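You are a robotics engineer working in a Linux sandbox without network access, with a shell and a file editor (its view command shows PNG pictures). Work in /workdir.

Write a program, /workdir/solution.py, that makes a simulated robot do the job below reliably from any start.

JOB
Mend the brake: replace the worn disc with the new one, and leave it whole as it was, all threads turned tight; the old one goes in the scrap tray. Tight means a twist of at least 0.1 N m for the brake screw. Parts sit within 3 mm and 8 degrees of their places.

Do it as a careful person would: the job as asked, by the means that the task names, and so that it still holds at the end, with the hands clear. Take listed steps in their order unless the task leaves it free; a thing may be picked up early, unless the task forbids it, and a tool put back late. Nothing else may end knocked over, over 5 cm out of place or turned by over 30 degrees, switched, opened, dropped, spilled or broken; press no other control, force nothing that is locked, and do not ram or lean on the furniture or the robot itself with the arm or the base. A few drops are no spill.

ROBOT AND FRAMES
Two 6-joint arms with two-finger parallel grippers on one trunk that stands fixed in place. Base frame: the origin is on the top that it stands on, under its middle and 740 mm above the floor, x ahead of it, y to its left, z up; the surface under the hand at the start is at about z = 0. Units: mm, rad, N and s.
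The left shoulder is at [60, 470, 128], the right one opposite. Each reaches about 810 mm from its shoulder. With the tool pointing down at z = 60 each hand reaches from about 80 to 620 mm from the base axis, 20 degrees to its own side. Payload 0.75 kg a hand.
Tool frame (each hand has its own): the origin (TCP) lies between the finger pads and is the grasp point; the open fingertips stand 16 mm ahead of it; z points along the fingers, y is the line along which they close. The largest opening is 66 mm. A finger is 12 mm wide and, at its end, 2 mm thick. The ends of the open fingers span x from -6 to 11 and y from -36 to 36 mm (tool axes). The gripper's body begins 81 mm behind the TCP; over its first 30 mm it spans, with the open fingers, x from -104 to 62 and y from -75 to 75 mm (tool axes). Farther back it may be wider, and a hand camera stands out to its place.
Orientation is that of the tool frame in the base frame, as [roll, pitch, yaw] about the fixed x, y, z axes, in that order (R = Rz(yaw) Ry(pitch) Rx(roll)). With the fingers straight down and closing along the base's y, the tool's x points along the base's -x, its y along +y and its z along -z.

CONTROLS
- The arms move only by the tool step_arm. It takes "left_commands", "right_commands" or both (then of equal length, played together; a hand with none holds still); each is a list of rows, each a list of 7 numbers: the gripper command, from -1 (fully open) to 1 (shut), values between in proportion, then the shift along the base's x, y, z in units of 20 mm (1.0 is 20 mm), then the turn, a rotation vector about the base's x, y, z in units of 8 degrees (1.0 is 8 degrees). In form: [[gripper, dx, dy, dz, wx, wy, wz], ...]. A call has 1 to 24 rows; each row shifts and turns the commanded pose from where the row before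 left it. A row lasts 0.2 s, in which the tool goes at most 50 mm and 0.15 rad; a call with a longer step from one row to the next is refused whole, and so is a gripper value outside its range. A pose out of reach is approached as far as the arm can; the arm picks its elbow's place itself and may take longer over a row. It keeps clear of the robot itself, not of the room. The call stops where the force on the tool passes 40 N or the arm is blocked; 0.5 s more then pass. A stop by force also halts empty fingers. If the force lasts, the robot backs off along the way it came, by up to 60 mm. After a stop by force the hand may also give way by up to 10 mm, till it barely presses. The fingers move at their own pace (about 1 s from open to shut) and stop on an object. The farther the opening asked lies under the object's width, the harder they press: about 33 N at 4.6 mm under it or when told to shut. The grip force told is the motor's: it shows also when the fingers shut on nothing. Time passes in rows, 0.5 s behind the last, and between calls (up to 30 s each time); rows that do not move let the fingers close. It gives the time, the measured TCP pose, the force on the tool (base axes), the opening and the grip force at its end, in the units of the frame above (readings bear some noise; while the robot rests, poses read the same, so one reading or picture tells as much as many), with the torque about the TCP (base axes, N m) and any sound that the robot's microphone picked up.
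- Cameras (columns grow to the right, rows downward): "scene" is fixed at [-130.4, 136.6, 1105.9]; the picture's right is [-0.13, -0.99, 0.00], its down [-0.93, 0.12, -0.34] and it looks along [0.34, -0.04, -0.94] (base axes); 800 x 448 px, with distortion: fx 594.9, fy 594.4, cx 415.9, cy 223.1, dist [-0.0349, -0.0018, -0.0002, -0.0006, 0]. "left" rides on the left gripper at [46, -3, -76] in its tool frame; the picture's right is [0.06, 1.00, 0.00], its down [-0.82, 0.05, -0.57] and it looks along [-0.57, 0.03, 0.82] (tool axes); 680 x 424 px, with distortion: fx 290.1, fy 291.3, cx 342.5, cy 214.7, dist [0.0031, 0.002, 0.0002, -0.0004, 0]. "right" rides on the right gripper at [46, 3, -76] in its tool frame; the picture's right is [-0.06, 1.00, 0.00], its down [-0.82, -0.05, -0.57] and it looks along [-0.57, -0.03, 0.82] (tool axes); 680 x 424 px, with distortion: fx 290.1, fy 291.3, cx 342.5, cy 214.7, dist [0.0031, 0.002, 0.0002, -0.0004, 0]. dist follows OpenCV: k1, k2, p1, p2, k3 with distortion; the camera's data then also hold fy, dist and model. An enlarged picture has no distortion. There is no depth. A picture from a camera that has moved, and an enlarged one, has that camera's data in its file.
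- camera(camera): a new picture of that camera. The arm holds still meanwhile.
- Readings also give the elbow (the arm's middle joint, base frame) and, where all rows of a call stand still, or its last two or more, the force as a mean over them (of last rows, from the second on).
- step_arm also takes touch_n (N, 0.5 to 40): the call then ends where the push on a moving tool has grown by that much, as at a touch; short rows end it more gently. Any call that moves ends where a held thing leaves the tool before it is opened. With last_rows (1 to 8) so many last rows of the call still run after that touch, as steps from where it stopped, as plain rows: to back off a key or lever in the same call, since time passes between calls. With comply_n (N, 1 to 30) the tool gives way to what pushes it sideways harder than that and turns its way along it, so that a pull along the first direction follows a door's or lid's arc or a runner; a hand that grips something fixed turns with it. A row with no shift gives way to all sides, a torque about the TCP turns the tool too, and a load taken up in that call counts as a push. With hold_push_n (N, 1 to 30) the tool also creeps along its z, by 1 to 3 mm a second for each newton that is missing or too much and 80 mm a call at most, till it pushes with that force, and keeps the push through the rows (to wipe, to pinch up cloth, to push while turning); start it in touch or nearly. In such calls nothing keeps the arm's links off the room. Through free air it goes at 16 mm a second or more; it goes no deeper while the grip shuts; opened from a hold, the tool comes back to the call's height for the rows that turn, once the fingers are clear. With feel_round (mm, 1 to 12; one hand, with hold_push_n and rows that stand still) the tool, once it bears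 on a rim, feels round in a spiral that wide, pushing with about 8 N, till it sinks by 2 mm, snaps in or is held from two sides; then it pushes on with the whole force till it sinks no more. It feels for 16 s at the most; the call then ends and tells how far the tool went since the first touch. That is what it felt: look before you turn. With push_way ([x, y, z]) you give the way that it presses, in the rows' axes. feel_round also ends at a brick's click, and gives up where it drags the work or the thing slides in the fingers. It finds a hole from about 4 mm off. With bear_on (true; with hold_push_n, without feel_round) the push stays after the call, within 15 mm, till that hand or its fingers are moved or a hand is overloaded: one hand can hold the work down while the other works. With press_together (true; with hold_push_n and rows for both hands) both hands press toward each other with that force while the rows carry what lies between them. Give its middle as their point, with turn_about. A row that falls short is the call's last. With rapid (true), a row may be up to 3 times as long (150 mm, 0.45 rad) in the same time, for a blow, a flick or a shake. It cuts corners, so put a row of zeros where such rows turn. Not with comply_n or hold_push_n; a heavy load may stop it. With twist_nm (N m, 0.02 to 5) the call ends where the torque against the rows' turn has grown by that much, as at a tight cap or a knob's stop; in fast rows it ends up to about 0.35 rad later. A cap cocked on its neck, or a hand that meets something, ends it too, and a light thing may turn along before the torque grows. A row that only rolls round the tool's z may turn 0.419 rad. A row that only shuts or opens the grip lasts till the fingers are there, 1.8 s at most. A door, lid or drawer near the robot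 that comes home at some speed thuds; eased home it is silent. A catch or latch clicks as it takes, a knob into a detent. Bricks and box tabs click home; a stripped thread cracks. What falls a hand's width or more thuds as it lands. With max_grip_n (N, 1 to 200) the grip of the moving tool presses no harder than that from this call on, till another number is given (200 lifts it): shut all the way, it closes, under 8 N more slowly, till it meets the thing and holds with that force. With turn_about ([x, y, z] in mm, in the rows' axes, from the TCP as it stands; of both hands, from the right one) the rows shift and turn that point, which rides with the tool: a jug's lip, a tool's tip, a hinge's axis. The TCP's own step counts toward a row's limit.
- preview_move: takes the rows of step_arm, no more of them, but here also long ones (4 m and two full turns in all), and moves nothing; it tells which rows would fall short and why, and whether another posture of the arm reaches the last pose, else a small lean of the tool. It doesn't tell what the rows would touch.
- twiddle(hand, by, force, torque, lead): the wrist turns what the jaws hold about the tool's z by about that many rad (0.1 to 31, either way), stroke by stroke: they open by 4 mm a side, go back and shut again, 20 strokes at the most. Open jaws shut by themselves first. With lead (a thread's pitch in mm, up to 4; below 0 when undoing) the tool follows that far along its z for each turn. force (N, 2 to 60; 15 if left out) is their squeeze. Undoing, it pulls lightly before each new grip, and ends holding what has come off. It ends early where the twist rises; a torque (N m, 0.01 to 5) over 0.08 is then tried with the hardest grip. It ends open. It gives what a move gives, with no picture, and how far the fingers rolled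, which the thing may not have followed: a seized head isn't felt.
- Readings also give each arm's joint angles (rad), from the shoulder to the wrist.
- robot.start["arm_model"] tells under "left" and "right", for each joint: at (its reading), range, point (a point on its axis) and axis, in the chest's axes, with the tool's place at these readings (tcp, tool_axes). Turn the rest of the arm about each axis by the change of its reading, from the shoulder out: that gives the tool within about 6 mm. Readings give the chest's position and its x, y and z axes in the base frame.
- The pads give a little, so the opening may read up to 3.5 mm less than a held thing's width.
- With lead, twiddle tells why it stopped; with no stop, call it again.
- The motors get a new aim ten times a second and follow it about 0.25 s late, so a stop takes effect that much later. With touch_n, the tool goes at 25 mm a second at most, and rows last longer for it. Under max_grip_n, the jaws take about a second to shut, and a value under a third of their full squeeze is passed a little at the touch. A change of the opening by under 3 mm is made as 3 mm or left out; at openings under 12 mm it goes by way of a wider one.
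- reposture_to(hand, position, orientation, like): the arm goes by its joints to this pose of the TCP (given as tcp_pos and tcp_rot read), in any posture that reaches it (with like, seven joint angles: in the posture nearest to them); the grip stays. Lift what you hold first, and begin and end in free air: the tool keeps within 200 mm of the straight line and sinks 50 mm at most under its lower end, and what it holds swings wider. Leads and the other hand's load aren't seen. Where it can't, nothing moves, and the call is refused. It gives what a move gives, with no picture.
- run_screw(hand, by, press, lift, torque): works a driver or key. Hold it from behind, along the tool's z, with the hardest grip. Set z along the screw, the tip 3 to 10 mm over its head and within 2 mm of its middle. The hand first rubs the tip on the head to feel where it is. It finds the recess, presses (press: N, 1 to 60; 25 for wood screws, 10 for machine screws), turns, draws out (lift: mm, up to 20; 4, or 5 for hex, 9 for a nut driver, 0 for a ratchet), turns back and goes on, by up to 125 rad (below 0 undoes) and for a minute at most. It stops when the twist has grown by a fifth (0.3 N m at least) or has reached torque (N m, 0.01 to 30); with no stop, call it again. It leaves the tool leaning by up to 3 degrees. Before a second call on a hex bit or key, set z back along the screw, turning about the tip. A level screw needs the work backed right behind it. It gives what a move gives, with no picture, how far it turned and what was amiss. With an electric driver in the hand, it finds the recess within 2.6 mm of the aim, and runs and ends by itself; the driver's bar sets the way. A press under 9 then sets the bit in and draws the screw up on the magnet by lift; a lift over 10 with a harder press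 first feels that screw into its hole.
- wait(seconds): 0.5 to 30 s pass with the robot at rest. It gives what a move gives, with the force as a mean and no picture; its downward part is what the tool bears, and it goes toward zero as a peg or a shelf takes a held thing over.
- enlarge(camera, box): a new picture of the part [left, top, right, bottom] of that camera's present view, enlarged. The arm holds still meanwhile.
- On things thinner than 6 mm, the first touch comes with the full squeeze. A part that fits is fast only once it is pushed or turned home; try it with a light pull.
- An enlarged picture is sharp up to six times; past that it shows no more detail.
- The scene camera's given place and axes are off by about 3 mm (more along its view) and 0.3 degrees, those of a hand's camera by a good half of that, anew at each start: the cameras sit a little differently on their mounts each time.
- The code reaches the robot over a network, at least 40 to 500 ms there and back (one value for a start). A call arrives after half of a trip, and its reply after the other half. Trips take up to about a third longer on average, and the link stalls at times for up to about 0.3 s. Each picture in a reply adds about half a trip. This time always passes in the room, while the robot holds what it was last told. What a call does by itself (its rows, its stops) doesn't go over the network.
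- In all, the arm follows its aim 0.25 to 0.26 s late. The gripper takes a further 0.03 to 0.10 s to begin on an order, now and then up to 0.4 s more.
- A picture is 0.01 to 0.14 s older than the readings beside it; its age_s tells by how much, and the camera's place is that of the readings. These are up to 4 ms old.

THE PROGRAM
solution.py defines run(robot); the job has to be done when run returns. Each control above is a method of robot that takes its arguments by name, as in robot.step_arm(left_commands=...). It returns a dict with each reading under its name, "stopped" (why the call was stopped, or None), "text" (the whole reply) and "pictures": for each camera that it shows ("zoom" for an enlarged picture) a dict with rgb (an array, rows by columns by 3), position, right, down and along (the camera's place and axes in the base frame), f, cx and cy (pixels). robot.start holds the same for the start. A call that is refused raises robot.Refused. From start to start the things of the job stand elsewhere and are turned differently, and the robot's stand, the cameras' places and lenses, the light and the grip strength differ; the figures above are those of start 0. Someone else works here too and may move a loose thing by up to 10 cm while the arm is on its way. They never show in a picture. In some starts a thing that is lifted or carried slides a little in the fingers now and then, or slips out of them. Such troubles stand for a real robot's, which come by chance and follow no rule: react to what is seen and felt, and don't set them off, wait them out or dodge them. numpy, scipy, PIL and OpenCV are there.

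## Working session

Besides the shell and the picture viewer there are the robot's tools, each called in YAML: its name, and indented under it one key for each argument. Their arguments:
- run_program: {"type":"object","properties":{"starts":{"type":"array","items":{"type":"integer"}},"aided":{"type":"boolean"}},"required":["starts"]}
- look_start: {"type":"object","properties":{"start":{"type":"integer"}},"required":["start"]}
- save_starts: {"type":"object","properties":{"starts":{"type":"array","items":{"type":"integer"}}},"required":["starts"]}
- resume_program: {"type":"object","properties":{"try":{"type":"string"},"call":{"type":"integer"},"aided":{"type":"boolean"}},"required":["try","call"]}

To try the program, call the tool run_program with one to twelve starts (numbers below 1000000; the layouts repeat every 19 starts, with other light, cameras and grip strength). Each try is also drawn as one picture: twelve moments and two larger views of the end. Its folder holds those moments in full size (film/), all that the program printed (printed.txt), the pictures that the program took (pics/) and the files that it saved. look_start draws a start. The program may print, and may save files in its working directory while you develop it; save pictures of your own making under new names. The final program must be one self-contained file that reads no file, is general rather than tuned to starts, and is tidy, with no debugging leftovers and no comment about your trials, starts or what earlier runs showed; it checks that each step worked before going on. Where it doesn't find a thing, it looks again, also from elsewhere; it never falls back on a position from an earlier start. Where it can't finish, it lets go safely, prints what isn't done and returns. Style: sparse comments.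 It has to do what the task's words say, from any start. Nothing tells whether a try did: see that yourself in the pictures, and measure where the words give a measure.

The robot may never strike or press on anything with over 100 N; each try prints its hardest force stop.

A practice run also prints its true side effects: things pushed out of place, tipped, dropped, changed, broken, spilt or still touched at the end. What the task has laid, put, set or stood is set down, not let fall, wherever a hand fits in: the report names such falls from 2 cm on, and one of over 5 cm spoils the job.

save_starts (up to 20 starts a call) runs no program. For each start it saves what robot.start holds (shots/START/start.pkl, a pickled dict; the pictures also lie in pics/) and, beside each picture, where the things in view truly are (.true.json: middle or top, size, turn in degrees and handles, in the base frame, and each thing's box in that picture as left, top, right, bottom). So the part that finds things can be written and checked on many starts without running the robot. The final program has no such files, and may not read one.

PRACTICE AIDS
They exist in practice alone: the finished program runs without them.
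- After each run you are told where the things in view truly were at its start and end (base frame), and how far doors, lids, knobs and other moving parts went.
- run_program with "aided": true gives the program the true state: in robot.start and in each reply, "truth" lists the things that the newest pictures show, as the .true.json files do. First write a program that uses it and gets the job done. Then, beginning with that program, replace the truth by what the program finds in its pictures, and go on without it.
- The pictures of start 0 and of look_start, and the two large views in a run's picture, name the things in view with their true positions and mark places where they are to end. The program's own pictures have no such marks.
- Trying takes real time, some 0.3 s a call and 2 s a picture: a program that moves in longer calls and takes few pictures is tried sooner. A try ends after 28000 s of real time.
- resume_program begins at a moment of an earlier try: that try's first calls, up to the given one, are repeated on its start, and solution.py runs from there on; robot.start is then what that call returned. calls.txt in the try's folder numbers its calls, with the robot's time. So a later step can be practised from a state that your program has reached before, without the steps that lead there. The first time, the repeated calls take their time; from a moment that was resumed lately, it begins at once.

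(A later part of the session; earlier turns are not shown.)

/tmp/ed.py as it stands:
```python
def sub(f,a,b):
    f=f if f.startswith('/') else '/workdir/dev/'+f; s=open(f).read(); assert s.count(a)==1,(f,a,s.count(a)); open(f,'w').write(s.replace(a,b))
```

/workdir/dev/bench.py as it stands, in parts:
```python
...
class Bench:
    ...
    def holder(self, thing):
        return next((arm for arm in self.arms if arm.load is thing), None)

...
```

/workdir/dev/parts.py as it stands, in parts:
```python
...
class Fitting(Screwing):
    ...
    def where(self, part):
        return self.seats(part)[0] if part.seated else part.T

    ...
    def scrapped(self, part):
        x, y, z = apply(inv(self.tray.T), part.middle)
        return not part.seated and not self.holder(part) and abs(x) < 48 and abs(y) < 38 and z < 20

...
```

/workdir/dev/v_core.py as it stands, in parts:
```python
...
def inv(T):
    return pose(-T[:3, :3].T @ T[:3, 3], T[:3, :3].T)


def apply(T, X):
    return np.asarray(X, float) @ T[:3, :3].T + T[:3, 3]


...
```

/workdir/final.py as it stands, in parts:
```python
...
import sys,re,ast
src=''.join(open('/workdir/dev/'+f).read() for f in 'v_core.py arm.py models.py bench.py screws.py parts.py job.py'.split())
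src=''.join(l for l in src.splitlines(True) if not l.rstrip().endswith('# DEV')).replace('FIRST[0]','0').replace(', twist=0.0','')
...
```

```bash
cd /workdir; cat dev/mock.py; cat dev/dbg.py; cat dev/note.py; cat dev/x27.py
```

```text
"""Kinematic smoke test of solution.py: python mock.py [fault rate] layouts..."""
import sys, pickle, time, os, traceback; os.chdir('/tmp'); sys.path.insert(0,'/workdir'); sys.dont_write_bytecode=True
import numpy as np
import solution as S
from solution import *
L=pickle.load(open('/workdir/dev/layouts.pkl','rb'))
class Refused(Exception): pass
class Mock:
    Refused=Refused
    def __init__(self,k,rate,seed):
        self.start=pickle.load(open(f'/workdir/shots/{k}/start.pkl','rb')); self._n=0; self.t=0; self.rng=np.random.default_rng(seed); self.rate=rate
        self.kin={s:Arm(self,s) for s in ('left','right')}
        self.st={s:dict(aim=a.read,q=a.q.copy(),c=a.q.copy(),w=66.0,F=np.zeros(3)) for s,a in self.kin.items()}
        self.rise={1:0.0,-1:0.0}; self.job=None; self.notes=[]
    def fault(self,k=1): return self.rng.random()<self.rate*k
    def reply(self,stopped=None,text='clock'):
        self._n+=1; o=dict(clock=round(self.t,1),stopped=stopped,text=text,pictures={})
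        for s,a in self.kin.items():
            st=self.st[s]; T=a.forward(st['q'])
            o.update({s+'_tcp_pos':T[:3,3],s+'_tcp_rot':Rotation.from_matrix(T[:3,:3]).as_euler('xyz'),s+'_joint angles':np.insert(st['q'],2,0),s+'_grip_width':st['w'],s+'_ft_force':st['F'],s+'_torque':T[:3,2]*st.get('tw',0),s+'_grasp_force':0})
        return o
    def pic(self,camera):
        p=dict(self.start['pictures'][camera]); p['rgb']=np.full_like(p['rgb'],128); self.t+=.25; o=self.reply(); o['pictures']={camera:p,'zoom':p}; return o
    def camera(self,camera): return self.pic(camera)
    def enlarge(self,camera,box):
        assert box[2]>box[0] and box[3]>box[1] and min(box)>=0,box
        return self.pic(camera)
    def reposture_to(self,hand,position,orientation,like):
        st=self.st[hand]; st['c']=np.delete(like,2); st['q']=st['c']-DROOP; st['aim']=self.kin[hand].forward(st['c']); self.t+=3; return self.reply()
    def step_arm(self,twist_nm=None,max_grip_n=None,**kw):
        (key,rows),=kw.items(); s=key.split('_')[0]; a,st=self.kin[s],self.st[s]; job=self.job; arm=job.arms[s=='right']
        assert 1<=len(rows)<=24; text='clock'; stopped=None; roll0=st['q'][5]
        for r in rows:
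            r=np.array(r); v=np.radians(r[4:]*8); A=st['aim']; assert np.isfinite(r).all() and abs(r[0])<=1
            pure=np.linalg.norm(r[1:4])*20<1 and np.linalg.norm(np.cross(v,A[:3,2]))<0.01
            assert np.linalg.norm(r[1:4])*20<=50 and np.linalg.norm(v)<=(0.419 if pure else 0.15),r
            st['aim']=pose(A[:3,3]+r[1:4]*20,rot(v)@A[:3,:3]); c=a.solve(st['aim'],st['c']); lim=a.limits+(-.008,.008)
            if np.any(c<lim[:,0]) or np.any(c>lim[:,1]) or np.abs(a.forward(c)-st['aim']).max()>.1:
                text='out of reach'; self.notes.append(('reach',s,self.t,np.round(c,2))); c=np.clip(c,*lim.T)
            st['c']=c; free=c-DROOP-(arm.bias-arm.droop)+self.rng.normal(0,.0015,6)
            st['q']=np.clip(st['q'],free-FRICTION_BAND,free+FRICTION_BAND); self.t+=.2
        T,J=a.forward(st['q'],True); st['F']=np.zeros(3); st['tw']=0; M=job.motor.T; pen=0
        if isinstance(arm.load,Part):
            P=T@arm.hold; low=apply(P,arm.load.foot*UP); near=np.linalg.norm(low[:2]-M[:2,3])<20
            pen=(apply(job.seats(arm.load)[0],arm.load.foot*UP)[2] if near else 4)-low[2]
        elif arm.load and from_behind(arm):
            tip=(T@arm.hold)[:3,3]
            for e in (1,-1):
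                h=apply(M,(e*34,0,103+self.rise[e]))
                if np.linalg.norm(tip[:2]-h[:2])<9 and tip[2]<h[2]-3:
                    pen=h[2]-3-tip[2]; turn=(st['q'][5]-roll0)*a.spin
                    if abs(turn)>.2:
                        self.rise[e]=np.clip(self.rise[e]-turn/6.28*.8,0,4)
                        if self.rise[e]==0 and turn>0:
                            st['tw']=-.4
                            if twist_nm: stopped='the torque grew'
        if pen>0: st['q'][1]+=pen/J[2,1]; st['F'][2]=2*pen
        opening=(1-rows[-1][0])*33
        if opening>0: st['w']=opening
        elif not arm.load and (st['w']>30 and st.get('open',1)):
            st['w']=22.4; tip=tip_of(T)
            if not any(f.name in('grip_driver','pass_on') for f in traceback.extract_stack()):
                st['w']=[f for f,_ in traceback.walk_stack(None) if f.f_code.co_name=='grasp'][0].f_locals['part'].span
            if self.fault(8): st['w']=0
        elif arm.load and self.fault(.15): st['w']=0
        st['open']=opening>0
        if self.fault(.1): stopped='force'
        if stopped: st['aim']=a.forward(st['q'])
        self.t+=.75; return self.reply(stopped,text)
def one(k,rate,seed):
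    S.fit_pose=lambda views,body,T,*a,**kw:(T,0.9,100)
    r=Mock(k,rate,seed)
    S.fit_pose=lambda views,body,T,*a,**kw:(T,0.9 if not r.fault() else .3,100)
    S.locate=lambda view,body,guesses,*a,**kw:(guesses[0],0.9 if not r.fault(2) else .3,100)
    g=lambda n,z=0: flat(*L[k][n]['centre'][:2],z,np.radians(L[k][n]['yaw']))
    D=(g('cross screwdriver',24) if 'cross screwdriver' in L[k] else flat(70,-235,24,1.5))@pose((102,0,0),np.c_[UP,(0,1,0),(-1,0,0)])
    D=pickle.load(open('/workdir/dev/drivers.pkl','rb')).get(k,D)
    true=dict(motor=g('joint motor'),tray=g('scrap tray'),driver=D); true['new disc']=g('new disc',L[k]['new disc']['centre'][2])
    def spot(self,thing,camera,view):
        if r.fault(10): return False
        T=true[thing.name] if thing.T is None else thing.T
        if isinstance(thing,Part) and np.hypot(*(apply(T,thing.pivot)-self.motor.middle)[:2])<105: T=pose((0,np.sign(T[1,3]-self.motor.T[1,3])*120,0))@T
        thing.T=thing.settled(T,apply(T,thing.pivot)+1000*UP); thing.lost=False; return True
    S.Bench.spot=spot
    def rise(self,screw):
        RISE(self,screw); x=r.rise[screw.end]-.2; screw.place(x,x-1.2,x+1.7); return screw.rise
    S.Screwing.measure=rise
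    def peaks(view,uv,n,reach,keep=5): return np.zeros((len(uv),1)),np.full((len(uv),1),0.1 if gone[0] else 0.8)
    gone=[False]; S.edge_peaks=peaks
    def apart(self):
        gone[0]=r.fault(60); return APART(self)
    S.Fitting.came_apart=apart
    def on(self,arm,part,guesses,reach):
        if reach and r.rng.random()<.6: return False
        ok=ON(self,arm,part,guesses,reach)
        if ok and part is self.cover: part.T=rolled(part.T,.05)
        return ok
    S.Fitting.see_on_motor=on
    init=S.Job.__init__
    def spy(self,robot): r.job=self; init(self,robot)
    S.Job.__init__=spy; t=time.time()
    try: S.run(r)
    except Exception: traceback.print_exc(limit=-5,file=sys.stdout)
    S.Job.__init__=init
    print('== layout',k,'sim %.0f s, %d calls, cpu %.0f s'%(r.t,r._n,time.time()-t),r.rise,r.notes[:3],flush=True)
RISE,APART,ON=S.Screwing.measure,S.Fitting.came_apart,S.Fitting.see_on_motor
class P(pickle.Pickler):
    def reducer_override(self,o):
        assert getattr(type(o),'__module__','')!='solution',o
        return NotImplemented
S.pickle=type('x',(),dict(dump=staticmethod(lambda o,f:P(f).dump(o))))
if os.environ.get('V'): S.log=print
rate=float(sys.argv[1])
for k in sys.argv[2:]: one(int(k)%19,rate,int(k))


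import traceback
STOP = [False]; FIRST = [0]; TWIST = [0]; TWISTS = [0]
LOGF = open("log.txt", "w")
def log(*a): print(*a, file=LOGF, flush=True)
def true_screw(S):
    s = [t for t in truth(TRUTH[0], "brake screw") if np.linalg.norm(t["centre"][:2] - S[:2]) < 25] if "truth" in TRUTH[0] else []
    return (s[0]["centre"], s[0]["yaw"], s[0].get("tilt")) if s else None
TRUTH = [None]
class Spy:
    def __init__(self, robot): self.r = robot; self.start = robot.start; TRUTH[0] = robot.start; self.Refused = robot.Refused
    @property
    def _n(self): return self.r._n
    def __getattr__(self, k):
        f = getattr(self.r, k)
        def g(*a, **kw):
            o = f(*a, **kw)
            if o.get("truth"): TRUTH[0] = o
            return o
        return g

SKIP = ("robot", "reply", "lens", "load", "guesses", "body")
def things_of(job): return {k: v for k, v in job.__dict__.items() if isinstance(v, Thing) and k != "busy"}
def save(name, job):
    state = {k: v for k, v in job.__dict__.items() if k not in ("robot", "arms", "scene", "steps") and not isinstance(v, Thing)}
    state["lost"] = [k for k, v in things_of(job).items() if v.lost]
    state["layers"] = [p.name for p in job.layers]; state["screws"] = [dict(s.__dict__) for s in job.screws]
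    if state["rack"]: state["rack"] = (job.arms.index(state["rack"][0]),) + state["rack"][1:]
    arms = [({k: v for k, v in a.__dict__.items() if k not in SKIP}, [k for k, v in things_of(job).items() if v is a.load]) for a in job.arms]
    start = {k: v for k, v in job.robot.start.items()}
    pickle.dump((state, arms, {k: (v.T, getattr(v, "seated", None)) for k, v in things_of(job).items()}, start), open(name + ".pkl", "wb"))
    print("saved", name, "at", job.robot._n - 1 + BASE[0], "t", max(a.reply["clock"] for a in job.arms))
    log("saved", name, "at", job.robot._n - 1 + BASE[0], "t", max(a.reply["clock"] for a in job.arms))
BASE = [0]
def load(robot, path, call=0):
    state, arms, things, start = pickle.load(open("/workdir/runs/" + path + ".pkl", "rb")); BASE[0] = call
    now = robot.start; robot = Spy(robot); robot.start = start
    job = Job(robot)
    job.layers[:] = [getattr(job, n) for n in state.pop("layers", ["cover"])]
    for s, d in zip(job.screws, state.pop("screws", [])): s.__dict__.update(d)
    for k in state.pop("lost", []): getattr(job, k).lost = True
    job.__dict__.update(state)
    if job.rack: job.rack = (job.arms[job.rack[0]],) + job.rack[1:]
    for k, T in things.items():
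        getattr(job, k).T = T[0] if isinstance(T, tuple) else T
        getattr(job, k).seated = T[1]
    job.seat(job.worn, job.worn.seated)
    for a, (d, held) in zip(job.arms, arms):
        d.pop('bias', 0); a.__dict__.update(d); a.reply = now; a.load = getattr(job, held[0]) if held else None
        if a.side + "_tcp_pos" in now: a.take(now)
    return job


import pickle, json  # DEV
np.set_printoptions(precision=2, suppress=True, linewidth=170)  # DEV
VERBOSE = [0]; LOG = []; MOVES = open("moves.txt", "w")
def note(arm, *a):
    if not a:
        LOG.append(dict(side=arm.side, t=arm.reply["clock"], aim=arm.solve(arm.aim, arm.q), q=arm.q, F=arm.force, M=np.array(arm.reply[arm.side+"_torque"]), J=arm.forward(arm.q, True)[1], tw=arm.twist, text=arm.reply["text"], w=arm.width, tip=arm.tip))
        d = LOG[-1]; print(d["side"][0], "%.1f" % d["t"], "c-q", (d["aim"] - d["q"]) * 1000, "q", np.round(d["q"] * 1000, 1), "bias", arm.bias * 1000, "F", d["F"], "tip", d["tip"], "w", d["w"], file=MOVES, flush=True)
        extra = [l for l in arm.reply["text"].split("\n") if not l.startswith(("left_", "right_", "clock", "chest", "left joints allow", "right joints allow", "stops so far"))]
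        if extra or arm.stopped:
            print("   !!", arm.reply["clock"], arm.stopped, [l for l in extra if arm.stopped is None or arm.stopped not in l])
    elif VERBOSE[0] or a[0] in ("unsettled", "lower"):
        log("      ", *a)
def show(arm, tag=""):
    print(tag, "t", arm.reply["clock"], "tip", arm.tip, "lean %.1f" % lean(arm.true), "F", arm.force, "tw %.2f" % arm.twist, "w", arm.width, arm.reply[arm.side + "_grasp_force"])
def truth(o, name):
    return [t for t in o["truth"] if t["name"] == name and "centre" in t]


def run(robot):
    job = load(robot, "053_start9/scrapped2", 316)
    job.seat(job.worn, False); job.seat(job.cover, False)
    for arm in job.arms:
        arm.reposture(arm.q + DROOP)
    FIRST[0] = 5; STOP[0] = True
    print(job.work())
```

```bash
cd /workdir; cat > /tmp/f1.py <<'E'
import sys; sys.path.insert(0,'/tmp')
from ed import sub
sub('parts.py','''        x, y, z = apply(inv(self.tray.T), part.middle)
        return not part.seated and not self.holder(part) and abs(x) < 48 and abs(y) < 38 and z < 20''','''        x, y, z = apply(inv(self.tray.T) @ self.where(part), part.pivot)
        return not part.lost and not self.holder(part) and abs(x) < 48 and abs(y) < 38 and z < 20''')
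E
python /tmp/f1.py; ./mk.sh "" bench.py screws.py parts.py job.py; python dev/mock.py 0 0 | grep -v '!!\|saved' | head -30
```

```text
The brake is mended.
== layout 0 sim 1031 s, 643 calls, cpu 10 s {1: np.float64(0.0), -1: np.float64(0.0)} []
```

```bash
cd /workdir; cat dev/screws.py
```

```text
# ---------------------------------------------------------------- the driver

ACROSS, ALONG = 119.0, 114.5  # where the two grips lie on the handle
NARROW = 26.5  # an opening that just clears it


def crosswise(depth, back=0.0, side=0.0):
    """A hand across the driver's waist, its fingertips depth past the axis, in the driver's frame."""
    R = rot((0, -back, 0)) @ np.c_[UP, (0, 1, 0), (-1, 0, 0)]
    return flat(0, 0, 0, side) @ pose((-depth, 0, ACROSS) - R @ (PAD, 0, TIP), R)


def gape(side):
    return 35 - 5 * np.sin(abs(side))


def room_beside(side, opening=NARROW):
    """The depth to which the lower finger of a leaning hand clears the board and its rails."""
    sin, cos, outer = np.sin(abs(side)), np.cos(side), opening / 2 + 1.65
    board = (14.5 - outer * sin) / cos
    rail = 11 * cos - 20.5 * sin + (20.5 * cos + 11 * sin - outer) / 0.45
    return min(10.0, min(board, rail) - sin)


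def lengthwise(turn):
    """A hand that holds the driver from behind, its fingertips against the collar."""
    return flat(0, 0, 0, turn) @ pose((-PAD, 0, ALONG + TIP), np.diag([1.0, -1.0, -1.0]))


def from_behind(arm):
    return arm.hold[2, 2] < -0.7


def askew(arm):
    """Whether a driver held from behind has worked its way toward the pads' edge, or tilted."""
    return abs(apply(arm.hold, ALONG * UP)[0] - PAD) > 6 or lean(arm.hold) > 9


def swayed(D, widest):
    return [spun(D, (0, 0, 150), turn) for turn in np.radians(sorted(range(-widest, widest + 1, 3), key=abs))]


class Passing(Bench):
    """One hand picks the driver up across its waist; the other takes it over from behind, to turn it."""

    def see_driver(self, arm, D, reach=0, slide=0, holder=None, views=None):
        """The driver's pose near D. Its bands look alike from behind, so fits start all along it."""
        views, pivot, fits = views or [arm.picture()], self.driver.pivot, []
        fingers = [Solid("finger", [apply(inv(holder.hold), f.points)], 0) for f in finger_bulk(holder.width)] if holder else []
        for reach, widest, rolls in ((reach, 9 * (reach > 15), [0]), (reach + 8, 9, [0, -22, 22, 45]), (reach + 20, 18, [0, 45])):
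            near = locate(views[0], DRIVER + fingers, swayed(D, widest), self.driver.spread, (), reach, pivot)[0] if reach else D
            fits += [fit_pose(views, DRIVER, rolled(backed(near, z), roll), (3, 3, 4, 2, 2, 6), [(near, fingers)], (12, 6, 3, 2), pivot)
                     for z in np.arange(-slide, slide + 1, 3) for roll in np.radians(rolls)]
            T, share, count = best_fit(fits)
            if share > 0.8:
                break
        log("  driver %.2f %d" % (share, count), len(fits), apply(inv(arm.true) @ T, [(0, 0, 0), (0, 0, ALONG)]).ravel(), "roll %.0f" % np.degrees(heading(inv(D) @ T)), "w", arm.width, arm.reply["clock"])  # DEV
        if share < 0.55 or count < 20:
            raise Failed("the driver is not where it should be")
        if holder:
            holder.hold = rolled(holder.hold, heading(inv(D) @ T))
        return T

    def check_hold(self, arm, slide=0, views=None):
        """See how the driver sits in the hand. From behind, the opening tells best how far it stands out."""
        views = views or [arm.picture()]
        D = self.see_driver(arm, arm.true @ arm.hold, 0, slide, None, views)
        if from_behind(arm):
            out = (inv(arm.true) @ D)[2, 3] - ALONG - TIP
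            D = backed(D, np.clip(out, -0.5, 1 + 1.2 * max(0, arm.width - 22.4)) - out)
            D = fit_pose(views, DRIVER, D, (3, 3, 0.03, 2, 2, 1), (), (10, 5, 3, 2), self.driver.pivot)[0]
            log("    held", apply(inv(arm.true) @ D, [(0, 0, 0), (0, 0, ALONG)]).ravel(), "roll %.0f" % np.degrees(wrap(heading(inv(arm.true) @ D), np.pi / 2)))  # DEV
        arm.hold = inv(arm.true) @ D
        return D

    def grip_driver(self, arm, D, H, opening, holder=None, deeper=0.0):
        """Close a hand across the driver from 70 mm off, looking on the way. Narrowed, it may go deeper first."""
        up = D[:3, 0]
        D = holder.true @ holder.hold if holder else D
        for back, reach, within in ((30, 25, 2.0), (5, 8, 1.0), (0, None, 1.0)):
            D = D if reach is None else self.see_driver(arm, D, reach, 0, holder)
            T = facing(D, up) @ H
            arm.opening = opening
            if back:
                arm.move(backed(T, back + 2), 20)
            arm.settle(backed(T, back), within, 1.5 * within, 2.5, 6 if back else 3)
        log("  gripping", *arm.miss(T), arm.force)  # DEV
        if np.linalg.norm(arm.miss(T)[0]) > 5 + deeper / 2:
            raise Failed("the driver was missed")
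        if deeper > 1.5:
            arm.grip(NARROW)
            arm.follow([backed(T, -deeper)])
            log("  deeper", *arm.miss(backed(T, -deeper)), arm.force, arm.width, "q1 %.3f" % arm.q[0])  # DEV
        if opening > 42:
            holder.limit_grip(6)
        arm.grip(0)
        if opening > 42:
            holder.limit_grip(200)
        if not 19 < arm.width < (27.5 if holder else 31):
            raise Failed("the driver was missed")
        arm.load, arm.hold = self.driver, inv(arm.true) @ D
        return facing(D, up)

    def approach(self, arms, D, spare):
        """The best arm for picking the driver up, and its lean backward and sideways."""
        def cost(choice):
            arm, back, side = choice
            far = np.linalg.norm(arm.rest[:3, 3] - D[:3, 3]) / 1000 - bool(self.rack and self.rack[0] is arm)
            return far + abs(side) + 1.5 * back + max(0, 4.5 - room_beside(side)) / 5

        for arm, back, side in sorted(product(arms, np.radians(range(0, 31, 5)), np.radians(range(-60, 61))), key=cost):
            if all(arm.reach(backed(D @ crosswise(room_beside(side), back, side), by), spare) is not None for by in (0, 60)):
                return arm, back, side
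        raise Failed("the driver is out of reach")

    def pick_driver(self):
        D = facing(self.driver.T, UP)
        arm, back, side = self.approach(self.arms, D, 0.0)
        arm.opening, arm.focus = OPEN, FINGERTIPS
        self.go(arm, backed(D @ crosswise(0, back, side), 60))
        D = facing(self.see_driver(arm, D, 25), UP)
        arm, back, side = self.approach([arm], D, 0.022)
        depth = room_beside(side, gape(side))
        log("pick", arm.side, np.degrees([back, side]), gape(side), depth, room_beside(side))  # DEV
        D = self.grip_driver(arm, D, crosswise(depth, back, side), gape(side), None, room_beside(side) - depth)
        self.rack = self.rack or (arm, D, back, side, (arm.offset, arm.shift))
        arm.move(raised(arm.true, 40), 15)
        self.check_hold(arm)
        return arm

    def meeting(self, giver):
        """Where the driver is passed, with its x toward one arm and its handle toward the other; and that other's grip."""
        side = np.sign(giver.rest[1, 3])
        x, z = unit(np.array([[0, side, 1.0], [0, -side, 1.0]]))
        P = pose(np.array([235, 0, 260]) - 140 * z, np.c_[x, np.cross(z, x), z])
        return P, max((lengthwise(turn) for turn in (np.pi / 2, -np.pi / 2)), key=lambda K: (P @ K)[0, 0])

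    def pass_on(self, giver):
        taker = self.other(giver)
        P, K = self.meeting(giver)
        self.go(giver, P @ inv(facing(giver.hold, -UP)))
        D, toward, views = self.check_hold(giver), -giver.true[:3, 2], []
        taker.opening, taker.focus = 50, FINGERTIPS
        taker.travel(facing(D, toward) @ K @ pose((22, 0, -130)), 250)
        for back, reach, within in ((85, 25, 2.0), (30, 8, 1.2), (3, 0, 1.0), (0, 0, 0.7), (-1, 0, 0.7), (-2, 0, 0.7)):
            views = [taker.picture()] + views[:1] * (back < 30)
            D = self.see_driver(taker, D, reach, 9, giver, views)
            T = backed(facing(D, toward) @ K, back)
            if back > 0:
                taker.move(backed(T, 3), 20)
            taker.settle(T, within, 1.5 * within, 1.5 * within, 6)
            taker.opening = 42
            if back <= 0 and np.linalg.norm(taker.miss(T)[0]) < 3:
                log("  taking", *taker.miss(T), "roll %.0f" % np.degrees(wrap(heading(inv(taker.true) @ D), np.pi / 2)))  # DEV
                if 19 < taker.grip(0) < 26.5 - back:
                    break
                taker.grip(42)
        else:
            raise Failed("the driver was not taken over")
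        taker.load, taker.hold, giver.load = self.driver, inv(taker.true) @ D, None
        giver.grip(48)
        giver.move(backed(giver.true, 55), 20)
        giver.travel(giver.rest, 200)
        self.check_hold(taker, 6)
        return taker

    def pass_back(self, holder):
        """A driver that has worked toward the pads' edge is pushed back between them by the closing fingers."""
        arm = self.other(holder)
        _, _, back, side, _ = self.rack
        (P, K), H = self.meeting(arm), crosswise(room_beside(side), back)
        holder.focus = FINGERTIPS
        self.go(holder, P @ K)
        D = facing(self.check_hold(holder), (holder.true @ inv(K))[:3, 0])
        off = apply(inv(D) @ holder.true, (PAD, 0, TIP))[1]
        H = pose((0, off / 2, 0)) @ H
        arm.opening, arm.focus = 48 + abs(off), FINGERTIPS
        arm.travel(backed(D @ H, 70), 220)
        self.grip_driver(arm, D, H, 38 + abs(off), holder)
        holder.load = None
        holder.grip(44)
        holder.move(backed(holder.true, 115), 25)
        holder.travel(holder.rest, 250)
        self.check_hold(arm)
        return arm

    def fetch_driver(self):
        """Gives the arm that holds the driver ready for turning."""
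        self.busy = self.driver
        arm = self.holder(self.driver) or self.pick_driver()
        if from_behind(arm) and askew(arm):
            arm = self.pass_back(arm)
        return arm if from_behind(arm) else self.pass_on(arm)

    def return_driver(self):
        if not self.rack:
            return
        self.busy = self.driver
        arm = self.holder(self.driver) or self.pick_driver()
        arm = self.pass_back(arm) if from_behind(arm) else arm
        picker, D, back, side, errors = self.rack
        T = D @ inv(facing(arm.hold, inv(crosswise(0, back, side))[:3, 0]))
        if arm is picker:
            arm.offset, arm.shift = errors
        self.go(arm, raised(T, 25))
        arm.settle(raised(T, 12), 1.5, 3, 1.5, 6)
        arm.follow([raised(T, z) for z in (8, 4, 0, -3)])
        log("  laid", *arm.miss(T), arm.force)  # DEV
        arm.load, self.driver.T = None, D
        arm.grip(gape(side))
        arm.move(backed(arm.true, 45), 15)
        self.driver.T = self.see_driver(arm, D, 10)
        if self.driver.off(D, self.driver.middle) > 25:
            raise Failed("the driver did not stay in its place")
        self.rack = None
        self.park(arm)


# ---------------------------------------------------------------- the screws

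ROLL = 2.9  # the wrist's travel either way in a stroke
IN, OUT = 1, -1
PRESS = 15.0
TIGHT = 0.28  # N m at the wrist: what the job asks, the wrist's own friction and a margin
GUARD = 0.35  # N m that end a fast stroke
GAIN, FULL = 0.75, 0.93  # how far a stroke moves a screw: as a rule, and at the most


class Screw:
    """How far a screw stands over its seat: as reckoned, at the least and at the most."""

    def __init__(self, end):
        self.end, self.misses = end, 0
        self.place(0, 0, 0)

    def place(self, rise, least, most):
        self.rise, self.least, self.most = np.clip([rise, least, most], 0, THREAD)
        self.home = None  # the way in which it has been turned to the end

    def turned(self, way, gain):
        self.place(self.rise - way * gain, self.least - FULL * (way == IN), self.most + FULL * (way == OUT))

    def finish(self, way):
        self.place(*[THREAD * (way == OUT)] * 3)
        self.home = way


class Screwing(Passing):
    def head(self, screw):
        return apply(self.motor.T, (screw.end * PITCH, 0, HEAD_TOP + screw.rise))

    def watch_tip(self, arm, reach, slide=0):
        """See the driver in the hand and the motor behind it."""
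        marks = np.vstack([apply(self.motor.T, oblong(55, 45, 76)), apply(arm.true @ arm.hold, (0, 0, 30))])
        close = arm.picture(marks, 1.1 + reach / 60)
        D = self.check_hold(arm, slide, [close, arm.picture()] if slide else [close])
        arm.focus = arm.hold[:3, 3]
        self.align(arm, close, reach, [(D, DRIVER)])

    def tip_from(self, arm, point):
        return apply(arm.true, arm.focus) - point

    def set_on(self, head, roll):
        """Bring the bit over a screw's head, with the wrist at a roll."""
        for _ in range(2):
            arm = self.fetch_driver()
            arm.focus = arm.hold[:3, 3]
            if np.linalg.norm(self.tip_from(arm, head)) < 22:
                arm.wind(roll)
            else:
                self.go(arm, arm.stance(head + 26 * UP, arm.focus, roll), 122)
                self.watch_tip(arm, 25, 3)
                arm.move(arm.stance(head + 10 * UP, arm.focus, roll))
            self.watch_tip(arm, 0)
            if not askew(arm):
                break
        height = np.clip(self.tip_from(arm, head)[2], 5.5, 8)
        arm.settle(arm.stance(head + height * UP, arm.focus, arm.roll), 0.9, 2.5, 2.0, 6)
        return arm

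    def stroke(self, screw, start, way, gain, turn):
        """Lower the bit by the shoulder alone, bring the wrist's axis over it, press, turn and draw out.

        Gives what turn gives, or None where the bit was off the screw."""
        head = self.head(screw)
        arm = self.set_on(head, start)
        log("hover tip", self.tip_from(arm, head), "lean %.1f" % lean(arm.true), arm.reply["clock"], "screw", screw.end, np.array([screw.least, screw.rise, screw.most]), true_screw(head))  # DEV
        J, free, height = arm.leverage[:3], arm.q + arm.bias, self.tip_from(arm, head)[2]
        lift, push = np.eye(6)[1] / J[2, 1], J.T @ arm.true[:3, 2] / STIFFNESS
        shift = np.r_[np.linalg.solve(J[:, :3], arm.true[:3, :2] @ arm.focus[:2]), 0, 0, 0]
        touch = free - np.sign(lift) * FRICTION_BAND - (height + 2.5) * lift + 3 * push
        arm.play([arm.command(q) for q in ((free + touch) / 2, touch, touch)])
        log("   touch", self.tip_from(arm, head), arm.force)  # DEV
        (x, y, z), outcome = self.tip_from(arm, head), None
        if np.hypot(x, y) < 3 and -7.5 < z < 4.5:
            firm = touch + np.where(lift, PRESS - np.clip(arm.force[2], 2, 20), PRESS - 5) * push
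            arm.play([arm.command(firm + shift + FRICTION_BAND * np.clip(shift / 0.004, -1, 1) * (lift == 0))])
            outcome = turn(arm)
            outcome = outcome if self.tip_from(arm, head)[2] > z - 5 else None
            screw.turned(way, gain * (outcome is not None))
            log("TURNED", way, gain, "tip", self.tip_from(arm, head), "F", arm.force, "tw %.2f" % arm.twist, "roll %.2f" % arm.roll, "w", arm.width, outcome, arm.stopped and arm.stopped[:70], arm.reply["clock"])  # DEV
        clear = 12 if outcome is None or arm.stopped else max(2.5, self.tip_from(arm, head)[2] + 5)
        slack = arm.spin * np.sign(arm.twist) * (0.06 + min(0.15, abs(arm.twist) / 4))
        up = np.r_[free[:5], arm.q[5] + slack] + np.sign(lift) * FRICTION_BAND + (clear + 2 - height) * lift
        for _ in range(4):
            arm.play([arm.command(up)] * 2)
            if self.tip_from(arm, head)[2] > clear:
                break
            up += 3 * lift
        if arm.astray:
            arm.reposture(np.r_[up[:5], arm.q[5]])
        screw.misses = (screw.misses + 1) * (outcome is None)
        if screw.misses % 6 == 5:
            raise Failed("the bit does not stay on a screw")
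        return outcome

    def whirl(self, screw, start, gain, *ways):
        """A fast stroke. False where it met resistance."""
        return self.stroke(screw, start, ways[-1], gain, lambda arm: all(arm.wind(way * ROLL, 0.29, twist_nm=GUARD) for way in ways))

    def snug(self, screw, twist):
        """A stroke in steps. True where the screw holds against a twist."""
        def turn(arm):
            return any(arm.wind(roll) and -arm.twist > twist for roll in np.linspace(-ROLL, ROLL, 20)[1:])

        return self.stroke(screw, -ROLL, IN, GAIN, turn)

    def measure(self, screw):
        """See from aside how far a screw's head stands over its seat."""
        arm, M, head = self.fetch_driver(), self.motor.T, self.head(screw)
        away, arm.focus = unit((arm.points[0] - head) * (1, 1, 0)), arm.hold[:3, 3]
        self.go(arm, arm.stance(head + 26 * UP + 150 * away, arm.focus, np.sign(arm.roll) * np.pi / 2, 0.05), 122)
        view = self.align(arm, arm.picture(apply(M, oblong(50, 36, 90)), 1.45), 21, [(arm.true @ arm.hold, DRIVER)])
        T, share, count = best_fit(fit_pose([view], HEAD, M @ flat(screw.end * PITCH, 0, z), (0.2, 0.2, 2, 0.3, 0.3, 0.1), [(M, COVER[:3])],
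                                            (6, 3, 2), (0, 0, HEAD_TOP)) for z in np.arange(0, 4.6, 0.75))
        log("RISE %.2f" % T[2, 3], "%.2f" % share, count, "reckoned %.2f" % screw.rise, true_screw(head), arm.reply["clock"])  # DEV
        screw.place(T[2, 3], T[2, 3] - 1.2, T[2, 3] + 1.7)
        return screw.rise

    def undo(self, screw):
        """A loose screw catches its thread again as the bit goes in, and comes free only after a good turn inward.
        So every stroke that may begin on a loose screw begins with such a turn."""
        for _ in range(5):
            while screw.most < THREAD - 0.2:
                self.whirl(screw, ROLL, GAIN, OUT)
            if self.measure(screw) > 1.8:
                strokes = round((THREAD + 0.8 - screw.rise) / 0.5)
                for _ in range(strokes + 5):
                    strokes -= bool(self.whirl(screw, 0.35, 0.5, IN, OUT))
                    if not strokes:
                        return screw.finish(OUT)
        raise Failed("a screw does not come undone")

    def run_in(self, screw, till):
        """Fast strokes, as long as the screw is sure to stand higher than till."""
        while screw.least > till:
            if self.whirl(screw, -ROLL, GAIN, IN) is False:
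                break

    def tighten(self, screw):
        for twist in np.linspace(TIGHT, 0.2, 4):
            self.run_in(screw, FULL)
            held = any(self.snug(screw, twist) for _ in range(3))
            if self.measure(screw) < 1.5 and held:
                return screw.finish(IN)
            if screw.rise > 2.2 and held:
                self.undo(screw)
        raise Failed("a screw does not get tight")
```

```bash
cd /workdir; nproc; (for g in "1 2 3 4 5" "6 7 8 9 10" "11 12 13 14" "15 16 17 18"; do python dev/mock.py 0 $g | grep -v '!!\|saved' | cut -c1-200 | head -30 > /tmp/m0_$(echo $g | cut -d' ' -f1).txt & done; wait; cat /tmp/m0_*.txt)
```

```text
2
The brake is mended.
== layout 1 sim 1032 s, 648 calls, cpu 21 s {1: np.float64(0.0), -1: np.float64(0.0)} []
The brake is mended.
== layout 2 sim 957 s, 610 calls, cpu 16 s {1: np.float64(0.0), -1: np.float64(0.0)} []
The brake is mended.
== layout 3 sim 961 s, 615 calls, cpu 17 s {1: np.float64(0.0), -1: np.float64(0.0)} []
The brake is mended.
== layout 4 sim 1026 s, 654 calls, cpu 24 s {1: np.float64(0.0), -1: np.float64(0.0)} []
The brake is mended.
== layout 5 sim 1059 s, 659 calls, cpu 13 s {1: np.float64(0.0), -1: np.float64(0.0)} []
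The brake is mended.
== layout 11 sim 958 s, 605 calls, cpu 18 s {1: np.float64(0.0), -1: np.float64(0.0)} []
The brake is mended.
== layout 12 sim 997 s, 617 calls, cpu 18 s {1: np.float64(0.0), -1: np.float64(0.0)} []
The brake is mended.
== layout 13 sim 997 s, 644 calls, cpu 20 s {1: np.float64(0.0), -1: np.float64(0.0)} []
The brake is mended.
== layout 14 sim 974 s, 616 calls, cpu 21 s {1: np.float64(0.0), -1: np.float64(0.0)} []
The brake is mended.
== layout 15 sim 977 s, 609 calls, cpu 21 s {1: np.float64(0.0), -1: np.float64(0.0)} []
The brake is mended.
== layout 16 sim 1034 s, 647 calls, cpu 20 s {1: np.float64(0.0), -1: np.float64(0.0)} []
The brake is mended.
== layout 17 sim 1014 s, 634 calls, cpu 25 s {1: np.float64(0.0), -1: np.float64(0.0)} []
The brake is mended.
== layout 18 sim 1037 s, 649 calls, cpu 25 s {1: np.float64(0.0), -1: np.float64(0.0)} []
The brake is mended.
== layout 6 sim 1008 s, 630 calls, cpu 17 s {1: np.float64(0.0), -1: np.float64(0.0)} []
The brake is mended.
== layout 7 sim 987 s, 616 calls, cpu 21 s {1: np.float64(0.0), -1: np.float64(0.0)} []
The brake is mended.
== layout 8 sim 1070 s, 657 calls, cpu 22 s {1: np.float64(0.0), -1: np.float64(0.0)} []
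The brake is mended.
== layout 9 sim 964 s, 612 calls, cpu 17 s {1: np.float64(0.0), -1: np.float64(0.0)} []
The brake is mended.
== layout 10 sim 991 s, 627 calls, cpu 14 s {1: np.float64(0.0), -1: np.float64(0.0)} []
```

```bash
cd /workdir; cat dev/arm.py
```

```text
# ---------------------------------------------------------------- arms

JOINTS = [0, 1, 3, 4, 5, 6]
FRICTION_BAND = np.array([6, 13, 5, 4, 3, 6]) * 1e-3
DROOP = np.array([0, -10, -6, 0, -2, 0]) * 1e-3
STIFFNESS = np.array([80, 220, 220, 20, 40, 10]) * 1e3  # N mm per rad
SHOULDER_DRAG = 1100.0  # N mm of friction that show in the force reading
DOUBT = np.array([0.02, 0.012, 0.008, 0.04, 0.04, 0.04, 5, 8, 2])  # how far the joints (rad) and the arm's place (mm) may be off
SWING = (-1.11, 1.334)  # beyond this the shoulder meets the trunk
OPEN = 66.0
TIP, PAD = 17.0, 3.4  # the middle of the pads' ends, along the tool's z and x
FINGERTIPS = np.array([0, 0, TIP])
UPPER, FORE, WRIST, KINK = 305.94, 300.0, 200.0, 0.1974  # link lengths; the upper arm's bend


class Failed(Exception):
    """A step did not work."""


def hand_pose(tip, yaw):
    """The tool pointing down with its fingertips at tip and its camera toward yaw."""
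    return flat(*tip, yaw) @ pose(FINGERTIPS, np.diag([1.0, -1.0, -1.0]))


def leaning(point, toward, tilt, inset):
    """A hand that leans toward an azimuth about its closing line, with the camera on the high side
    (tilt > 0) or the low one. The fingers' lowest corner is level with point, inset past it."""
    way = np.array([np.cos(toward), np.sin(toward), 0])
    R = rot(abs(tilt) * np.cross(UP, way)) @ hand_pose((0, 0, 0), toward + np.pi * (tilt >= 0))[:3, :3]
    return pose(point + inset * way - R @ (-1.8 if tilt >= 0 else 8.55, 0, TIP), R)


def tip_of(T):
    return apply(T, FINGERTIPS)


def finger_points(width, heights):
    """Points on the fingers' skin at some distances from their tips."""
    s = np.array(heights, float)[:, None]
    u, v = np.array([[0, .25, .5, .75, 1, 1, 1, .75, .5, .25, 0, 0], [0, 0, 0, 0, 0, .5, 1, 1, 1, 1, 1, .5]])
    x = (-1.8 - 0.33 * s) * (1 - u) + (8.55 + 0.2 * s) * u
    one = np.stack([x, width / 2 + np.minimum(1.65 + 0.45 * s, 32) * v, TIP - s + 0 * u], -1).reshape(-1, 3)
    return np.vstack([one, one * (1, -1, 1)])


BODY_POINTS = np.array([(x, y, z) for x in np.linspace(-104, 62, 9) for y in np.linspace(-75, 75, 9) for z in (-81, -111)])


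def finger_edges(width):
    line = np.array([[-10.4, 2.5, -9], [-1.8, 0, 16], [8.55, 0, 16], [8.55, 1.65, 16], [13.5, 12.6, -9]])
    return [Rim("finger", (line + (0, width / 2, 0)) * (1, side, 1), closed=False) for side in (1, -1)]


def finger_bulk(width):
    corners = np.array([[-1.9, -0.2, 16.2], [8.7, -0.2, 16.2], [8.7, 1.9, 16.2], [-1.9, 1.9, 16.2],
                        [-20, 3, -45], [21, 3, -45], [21, 30, -45], [-20, 30, -45]])
    root = np.array([[x, y, z] for x in (-20, 22) for y in (3, 32) for z in (-36, -52)])
    return [Solid("finger", [(c + (0, width / 2, 0)) * (1, side, 1)]) for side in (1, -1) for c in (corners, root)]


def line(start, end, pace=35.0, turn=0.13):
    shift, v = end[:3, 3] - start[:3, 3], rotvec(end[:3, :3] @ start[:3, :3].T)
    if np.linalg.norm(shift) < 0.5 and np.linalg.norm(np.cross(v, start[:3, 2])) < 0.005:
        turn = 0.412
    n = int(max(1, np.ceil(np.linalg.norm(shift) / pace), np.ceil(np.linalg.norm(v) / turn)))
    return [pose(start[:3, 3] + shift * k / n, rot(v * k / n) @ start[:3, :3]) for k in range(1, n + 1)]


class Arm(Camera):
    """One arm. Poses given to it are true ones; offset and shift hold what its readings miss."""

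    def __init__(self, robot, side):
        super().__init__(robot, side)
        model = robot.start["arm_model"][side]
        chest = pose(robot.start["chest position"], Rotation.from_matrix(np.transpose(robot.start["chest axes"])).as_matrix())
        self.zero = np.array(model["at"])[JOINTS]
        self.limits = np.array(model["range"])[JOINTS] + (0.01, -0.01)
        self.limits[0] = SWING
        self.points = apply(chest, np.array(model["point"])[JOINTS])
        self.axes = unit(np.array(model["axis"])[JOINTS]) @ chest[:3, :3].T
        self.home = chest @ pose(model["tcp"], Rotation.from_matrix(np.transpose(model["tool_axes"])).as_matrix())
        self.spin = np.sign(self.axes[5] @ self.home[:3, 2])
        self.offset, self.shift, self.trusted = np.zeros(6), np.zeros(3), False
        self.droop = DROOP
        self.opening = OPEN
        self.focus = FINGERTIPS
        self.load, self.hold = None, None  # the thing in the hand, and its pose there
        self.take(robot.start)
        self.aim, self.astray = self.read, True  # the commanded pose, and whether it is in doubt
        self.rest = hand_pose((280, 0.96 * self.points[0, 1], 310), np.pi)
        self.calibrate()

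    def forward(self, q, jacobian=False):
        T, points, axes = np.eye(4), [], []
        for p, a, R in zip(self.points, self.axes, rot(self.axes * (q - self.zero)[:, None])):
            points.append(apply(T, p))
            axes.append(T[:3, :3] @ a)
            T = T @ pose(p - R @ p, R)
        T = T @ self.home
        if jacobian:
            return T, np.vstack([np.cross(axes, T[:3, 3] - np.array(points)).T, np.transpose(axes)])
        return T

    def command(self, q):
        return self.forward(np.clip(q, *self.limits.T))

    def solve(self, T, q):
        q = np.array(q, float)
        for _ in range(40):
            now, J = self.forward(q, True)
            e = np.r_[T[:3, 3] - now[:3, 3], rotvec(T[:3, :3] @ now[:3, :3].T)]
            if np.abs(e).max() < 1e-5:
                break
            step = np.linalg.lstsq(J, e, rcond=None)[0]
            q += step * min(1.0, 0.4 / np.abs(step).max())
        return q

    def take(self, reply):
        self.reply, s = reply, self.side
        self.read = pose(reply[s + "_tcp_pos"], Rotation.from_euler("xyz", reply[s + "_tcp_rot"]).as_matrix())
        self.q = self.solve(self.read, np.array(reply[s + "_joint angles"])[JOINTS])
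        self.width = reply[s + "_grip_width"]
        self.force = np.array(reply.get(s + "_mean force", reply[s + "_ft_force"]))
        self.twist = np.array(reply[s + "_torque"]) @ self.read[:3, 2]
        self.stopped = reply["stopped"]

    def pose_at(self, q):
        return pose(self.shift) @ self.forward(q + self.offset)

    @property
    def true(self):
        return self.pose_at(self.q)

    @property
    def tip(self):
        return tip_of(self.true)

    @property
    def roll(self):
        return self.spin * self.q[5]

    @property
    def eye(self):
        return self.true @ self.mount

    @property
    def asked(self):
        """The joints of the commanded pose."""
        return self.solve(self.aim, self.q)

    @property
    def leverage(self):
        """How the working point and the tool's axes move with each joint."""
        T, J = self.forward(self.q + self.offset, True)
        J[:3] += np.cross(J[3:].T, T[:3, :3] @ self.focus).T
        return J

    @property
    def bias(self):
        """How far each joint's command has to lie from where it is to stay."""
        return self.droop + (self.load.weight * self.leverage[2] / STIFFNESS if self.load else 0)

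    def correct(self, T):
        for _ in range(4):
            now, J = self.true, np.c_[self.forward(self.q + self.offset, True)[1], np.eye(6, 3)]
            step = DOUBT * (np.linalg.pinv(J * DOUBT) @ np.r_[T[:3, 3] - now[:3, 3], rotvec(T[:3, :3] @ now[:3, :3].T)])
            self.offset, self.shift, self.trusted = self.offset + step[:6], self.shift + step[6:], True

    def joints_for(self, T, near=None):
        return self.solve(pose(-self.shift) @ T, (self.q if near is None else near) + self.offset) - self.offset

    def reach(self, T, spare=0.0):
        """Joint readings for a pose, or None where it is too near the arm's limits."""
        x, y, h = T[:3, 3] - WRIST * T[:3, 2] - self.points[1] - self.shift
        r, azimuth = np.hypot(x, y), np.arctan2(y, x)
        d, swing = np.hypot(r, h), self.axes[0, 2] * azimuth
        if not (SWING[0] + spare < swing - self.offset[0] < SWING[1] - spare and 190 < d < 580 - 400 * spare):
            return None
        upper = np.arctan2(r, h) - np.arccos((UPPER ** 2 + d * d - FORE ** 2) / (2 * UPPER * d))
        fore = np.arctan2(r, h) + np.arccos((FORE ** 2 + d * d - UPPER ** 2) / (2 * FORE * d))
        R = rot((0, -fore, 0)) @ rot((0, 0, -azimuth)) @ T[:3, :3]
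        q = np.array([swing, upper - KINK, fore - upper + KINK, self.spin * np.arctan2(R[1, 2], R[0, 2]),
                      np.arccos(np.clip(R[2, 2], -1, 1)), self.spin * np.arctan2(R[2, 1], -R[2, 0])]) - self.offset
        q[5] = wrap(q[5])
        free = np.all((np.abs(q - self.limits.mean(1)) < np.ptp(self.limits, axis=1) / 2 - 0.07 - spare)[1:])
        return q if free and q[4] > 0.27 + spare else None

    def first(self, poses, spare=0.0):
        """The first of some poses that is within reach, else the last."""
        return next((T for T in poses if self.reach(T, spare) is not None), poses[-1])

    def stance(self, point, focus, roll=0.0, spare=0.01):
        """The most upright pose within reach that brings a point of the tool to a place."""
        def joints(R, focus):
            T = pose(point - R @ focus, R)
            q = self.reach(T, spare)
            return self.reach(rolled(T, 1), spare) if q is None else q

        for tilt in np.radians(np.arange(0, 40, 0.5)):
            for toward in np.radians(np.arange(0, 360, 10)):
                q = joints(leaning(np.zeros(3), toward, tilt, 0)[:3, :3], focus * UP)
                if q is not None:
                    R = self.pose_at(np.r_[q[:5], roll * self.spin])[:3, :3]
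                    if joints(R, focus) is not None:
                        return pose(point - R @ focus, R)
        raise Failed("a place is out of reach")

    def play(self, aims, **options):
        """Go through commanded poses, in as many rows as they need. False if that was cut short."""
        aims = [P for start, end in zip([self.aim] + aims, aims) for P in line(start, end, 48, 0.145)]
        for first in range(0, len(aims), 24):
            rows, last = [], self.aim
            for aim in aims[first:first + 24]:
                turn = np.degrees(rotvec(aim[:3, :3] @ last[:3, :3].T)) / 8
                row = [1 - 2 * self.opening / OPEN, *(aim[:3, 3] - last[:3, 3]) / 20, *turn]
                rows.append([round(float(x), 6) for x in row])
                last = aim
            self.take(self.robot.step_arm(**{self.side + "_commands": rows}, **options))
            self.aim, self.astray = (self.read, True) if self.stopped else (last, self.astray)
            note(self)  # DEV
            if self.load and (self.width < self.load.narrowest or "left the tool" in (self.stopped or "")):
                lost, self.load = self.load, None
                lost.T = self.true @ self.hold
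                raise Failed(f"the {lost.name} slipped out of the hand")
            if self.stopped and not options:
                raise Failed(self.stopped)
            if self.stopped:
                return False
            if "out of reach" in self.reply["text"]:
                self.reposture(self.q + self.bias)
                return False
        return True

    def learn(self, change):
        self.droop = DROOP + np.clip(self.droop + change - DROOP, -0.025, 0.025)

    def move(self, T, pace=35.0):
        q = self.joints_for(T)
        lead = FRICTION_BAND * np.clip((q - self.q) / 0.01, -1, 1) * 0.8
        aims = line(self.aim, self.command(q + self.bias + lead), pace)
        before = self.q
        if self.play(aims + aims[-1:] * (len(aims) > 1)):
            self.learn(np.clip(q - self.q, -0.015, 0.015) * 0.4 * (np.abs(q - before) > 0.03))

    def follow(self, poses):
        """Go through close-set poses, leading each joint across its friction band."""
        aims, last = [self.aim], self.q
        for T in poses:
            q = self.joints_for(T, last)
            lead = FRICTION_BAND * np.clip((q - last) / 0.004, -1, 1) * 0.7
            aims.append(self.command(q + self.bias + lead))
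            last = q
        return self.play(aims[1:] + aims[-1:])

    def wind(self, roll, pace=0.41, **options):
        """Turn the wrist alone to a roll."""
        q = self.asked
        angles = np.linspace(q[5], self.spin * roll, 2 + int(abs(self.spin * roll - q[5]) / pace))
        return self.play([self.command(np.r_[q[:5], angle]) for angle in angles[1:]], **options)

    def above(self, T, by):
        """The pose from which sinking leads to T."""
        return self.pose_at(self.joints_for(T) + by * np.eye(6)[1] / self.leverage[2, 1])

    def sink(self, by, q=None):
        """Go down (or up) by the shoulder alone; friction keeps the other joints where they are, or at q."""
        lift = np.eye(6)[1] / self.leverage[2, 1]
        start = np.where(lift, self.q, self.q if q is None else q) + self.bias - np.sign(by * lift) * FRICTION_BAND
        return self.play([self.command(start - z * lift) for z in np.r_[np.linspace(0, by, 2 + int(abs(by) / 3)), by]])

    def creep(self, T, push):
        """Sink to T in steps (or rise, with a push below 0). False where something holds against that push."""
        q, way, lever = self.q, np.sign(push), abs(self.leverage[2, 1])
        step = pace = np.clip(0.013 * lever, 3, 4.5)
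        while (left := -way * self.miss(T)[0][2]) > 0:
            self.sink(way * step, q)
            borne = way * (self.force[2] + (self.load.weight if self.load else 0)) - SHOULDER_DRAG / lever
            note(self, "lower", self.miss(T)[0], self.force, "L %.0f step %.1f borne %.1f" % (lever, step, borne))  # DEV
            if left + way * self.miss(T)[0][2] > 1:
                step = pace
            elif borne > abs(push) or step > pace + 0.03 * lever:
                return False
            else:
                step += 0.007 * lever
        return True

    def reposture(self, q):
        """Go by the joints. This also fixes the commanded pose where it is not known."""
        q = np.clip(q, *(self.limits + (0.02, -0.02)).T)
        aim = self.forward(q)
        angles = Rotation.from_matrix(aim[:3, :3]).as_euler("xyz")
        self.take(self.robot.reposture_to(hand=self.side, position=aim[:3, 3].tolist(), orientation=angles.tolist(),
                                          like=np.insert(q, 2, 0).tolist()))
        self.aim, self.astray = (self.read, True) if self.stopped else (aim, False)
        note(self)  # DEV

    def lifted(self, q, level):
        """Joint readings with the hand and its load raised above level: straight up, or else by the shoulder."""
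        load = [apply(self.hold, self.load.corners)] if self.load else []
        points = np.vstack([finger_points(self.opening, [0]), BODY_POINTS, *load])
        for _ in range(2):
            T = self.pose_at(q)
            short = max(0, level - apply(T, points)[:, 2].min())
            if self.reach(raised(T, short), -0.01) is None:
                q = q + short * np.eye(6)[1] / self.forward(q, True)[1][2, 1]
            else:
                q = self.joints_for(raised(T, short), q)
        return q

    def travel(self, T, level=135.0, pace=35.0):
        """Go to T by the joints, keeping above level."""
        if self.reach(T, -0.03) is None:
            raise Failed("a place is out of reach")
        last = self.lifted(self.reach(T, -0.03), level)
        for _ in range(3):
            aims, first = [self.aim], self.lifted(self.q, level)
            for q in np.linspace(first, last, int(2 + np.abs(last - first)[:5].max() / 0.12 + abs(last - first)[5] / 0.5)):
                aims += line(aims[-1], self.command(self.lifted(q, level) + self.bias), pace)
            if self.play(aims[1:] + aims[-1:]) or np.linalg.norm(self.tip - tip_of(self.pose_at(last))) < 25:
                if self.astray or np.abs(self.asked - self.q - self.bias).max() > 0.045:
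                    self.reposture(self.q + self.bias)
                return self.move(T, pace)
        raise Failed("the arm does not get through")

    def grip(self, opening):
        self.opening = opening
        self.play([self.aim])
        return self.width

    def limit_grip(self, force):
        self.play([self.aim] * 2, max_grip_n=force)

    def miss(self, T):
        """How far the working point (mm) and the tool's axes (degrees) are from a pose."""
        now = self.true
        return apply(T, self.focus) - apply(now, self.focus), np.degrees(rotvec(T[:3, :3] @ now[:3, :3].T))

    def settle(self, T, across=0.6, along=1.0, angle=0.8, tries=14):
        """Bring the hand to a pose in free air, leading each joint across its friction band."""
        droop = self.droop
        for n in range(tries):
            d, a = self.miss(T)
            slack = 1 + max(0, n - tries / 2) / tries * 2
            if np.hypot(*d[:2]) < across * slack and abs(d[2]) < along * slack and np.abs(a).max() < angle * slack:
                note(self, n, d, a)  # DEV
                return True
            scale = 1 / np.r_[across, across, along, np.radians([angle] * 3)]
            J, e = self.leverage * scale[:, None], np.r_[d, np.radians(a)] * scale
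            best = None
            for code in range(1, 64):
                used = [j for j in range(6) if code >> j & 1]
                step = np.linalg.lstsq(J[:, used], e, rcond=None)[0]
                cost = np.sum((J[:, used] @ step - e) ** 2) + np.sum((J[:, used] * 0.0015) ** 2)
                if best is None or cost < best[0]:
                    best = cost, used, step
            step = np.zeros(6)
            step[best[1]] = best[2]
            wanted, way = self.q + step, np.sign(step)
            push = self.command(wanted + self.bias + way * FRICTION_BAND)
            before = self.q
            if not self.play([push]) or np.linalg.norm(self.force) > 22:
                break
            short = np.clip(wanted - self.q, -0.012, 0.012)
            stuck = (way != 0) & (np.abs(self.q - before) < 0.001)
            self.learn(np.where(way != 0, 0.5 * short + stuck * way * 0.001, 0.3 * short))
        note(self, "unsettled", *self.miss(T))  # DEV
        self.droop = (droop + self.droop) / 2
        return False

    def picture(self, around=None, margin=1.15):
        view = super().picture(around, margin)
        view.blind = cv2.dilate(silhouette(view, self.true, finger_bulk(self.width)), np.ones((7, 7)))
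        return view

    def calibrate(self):
        """Find where the camera really sits from the outline of the open fingers."""
        T, share, _ = fit_pose([self.lens], finger_edges(self.width), self.read, (4, 4, 4, 0.01, 0.01, 0.01),
                               reaches=(24, 8, 2))
        self.mount = inv(T if share > 0.7 else self.read) @ self.lens.T
```

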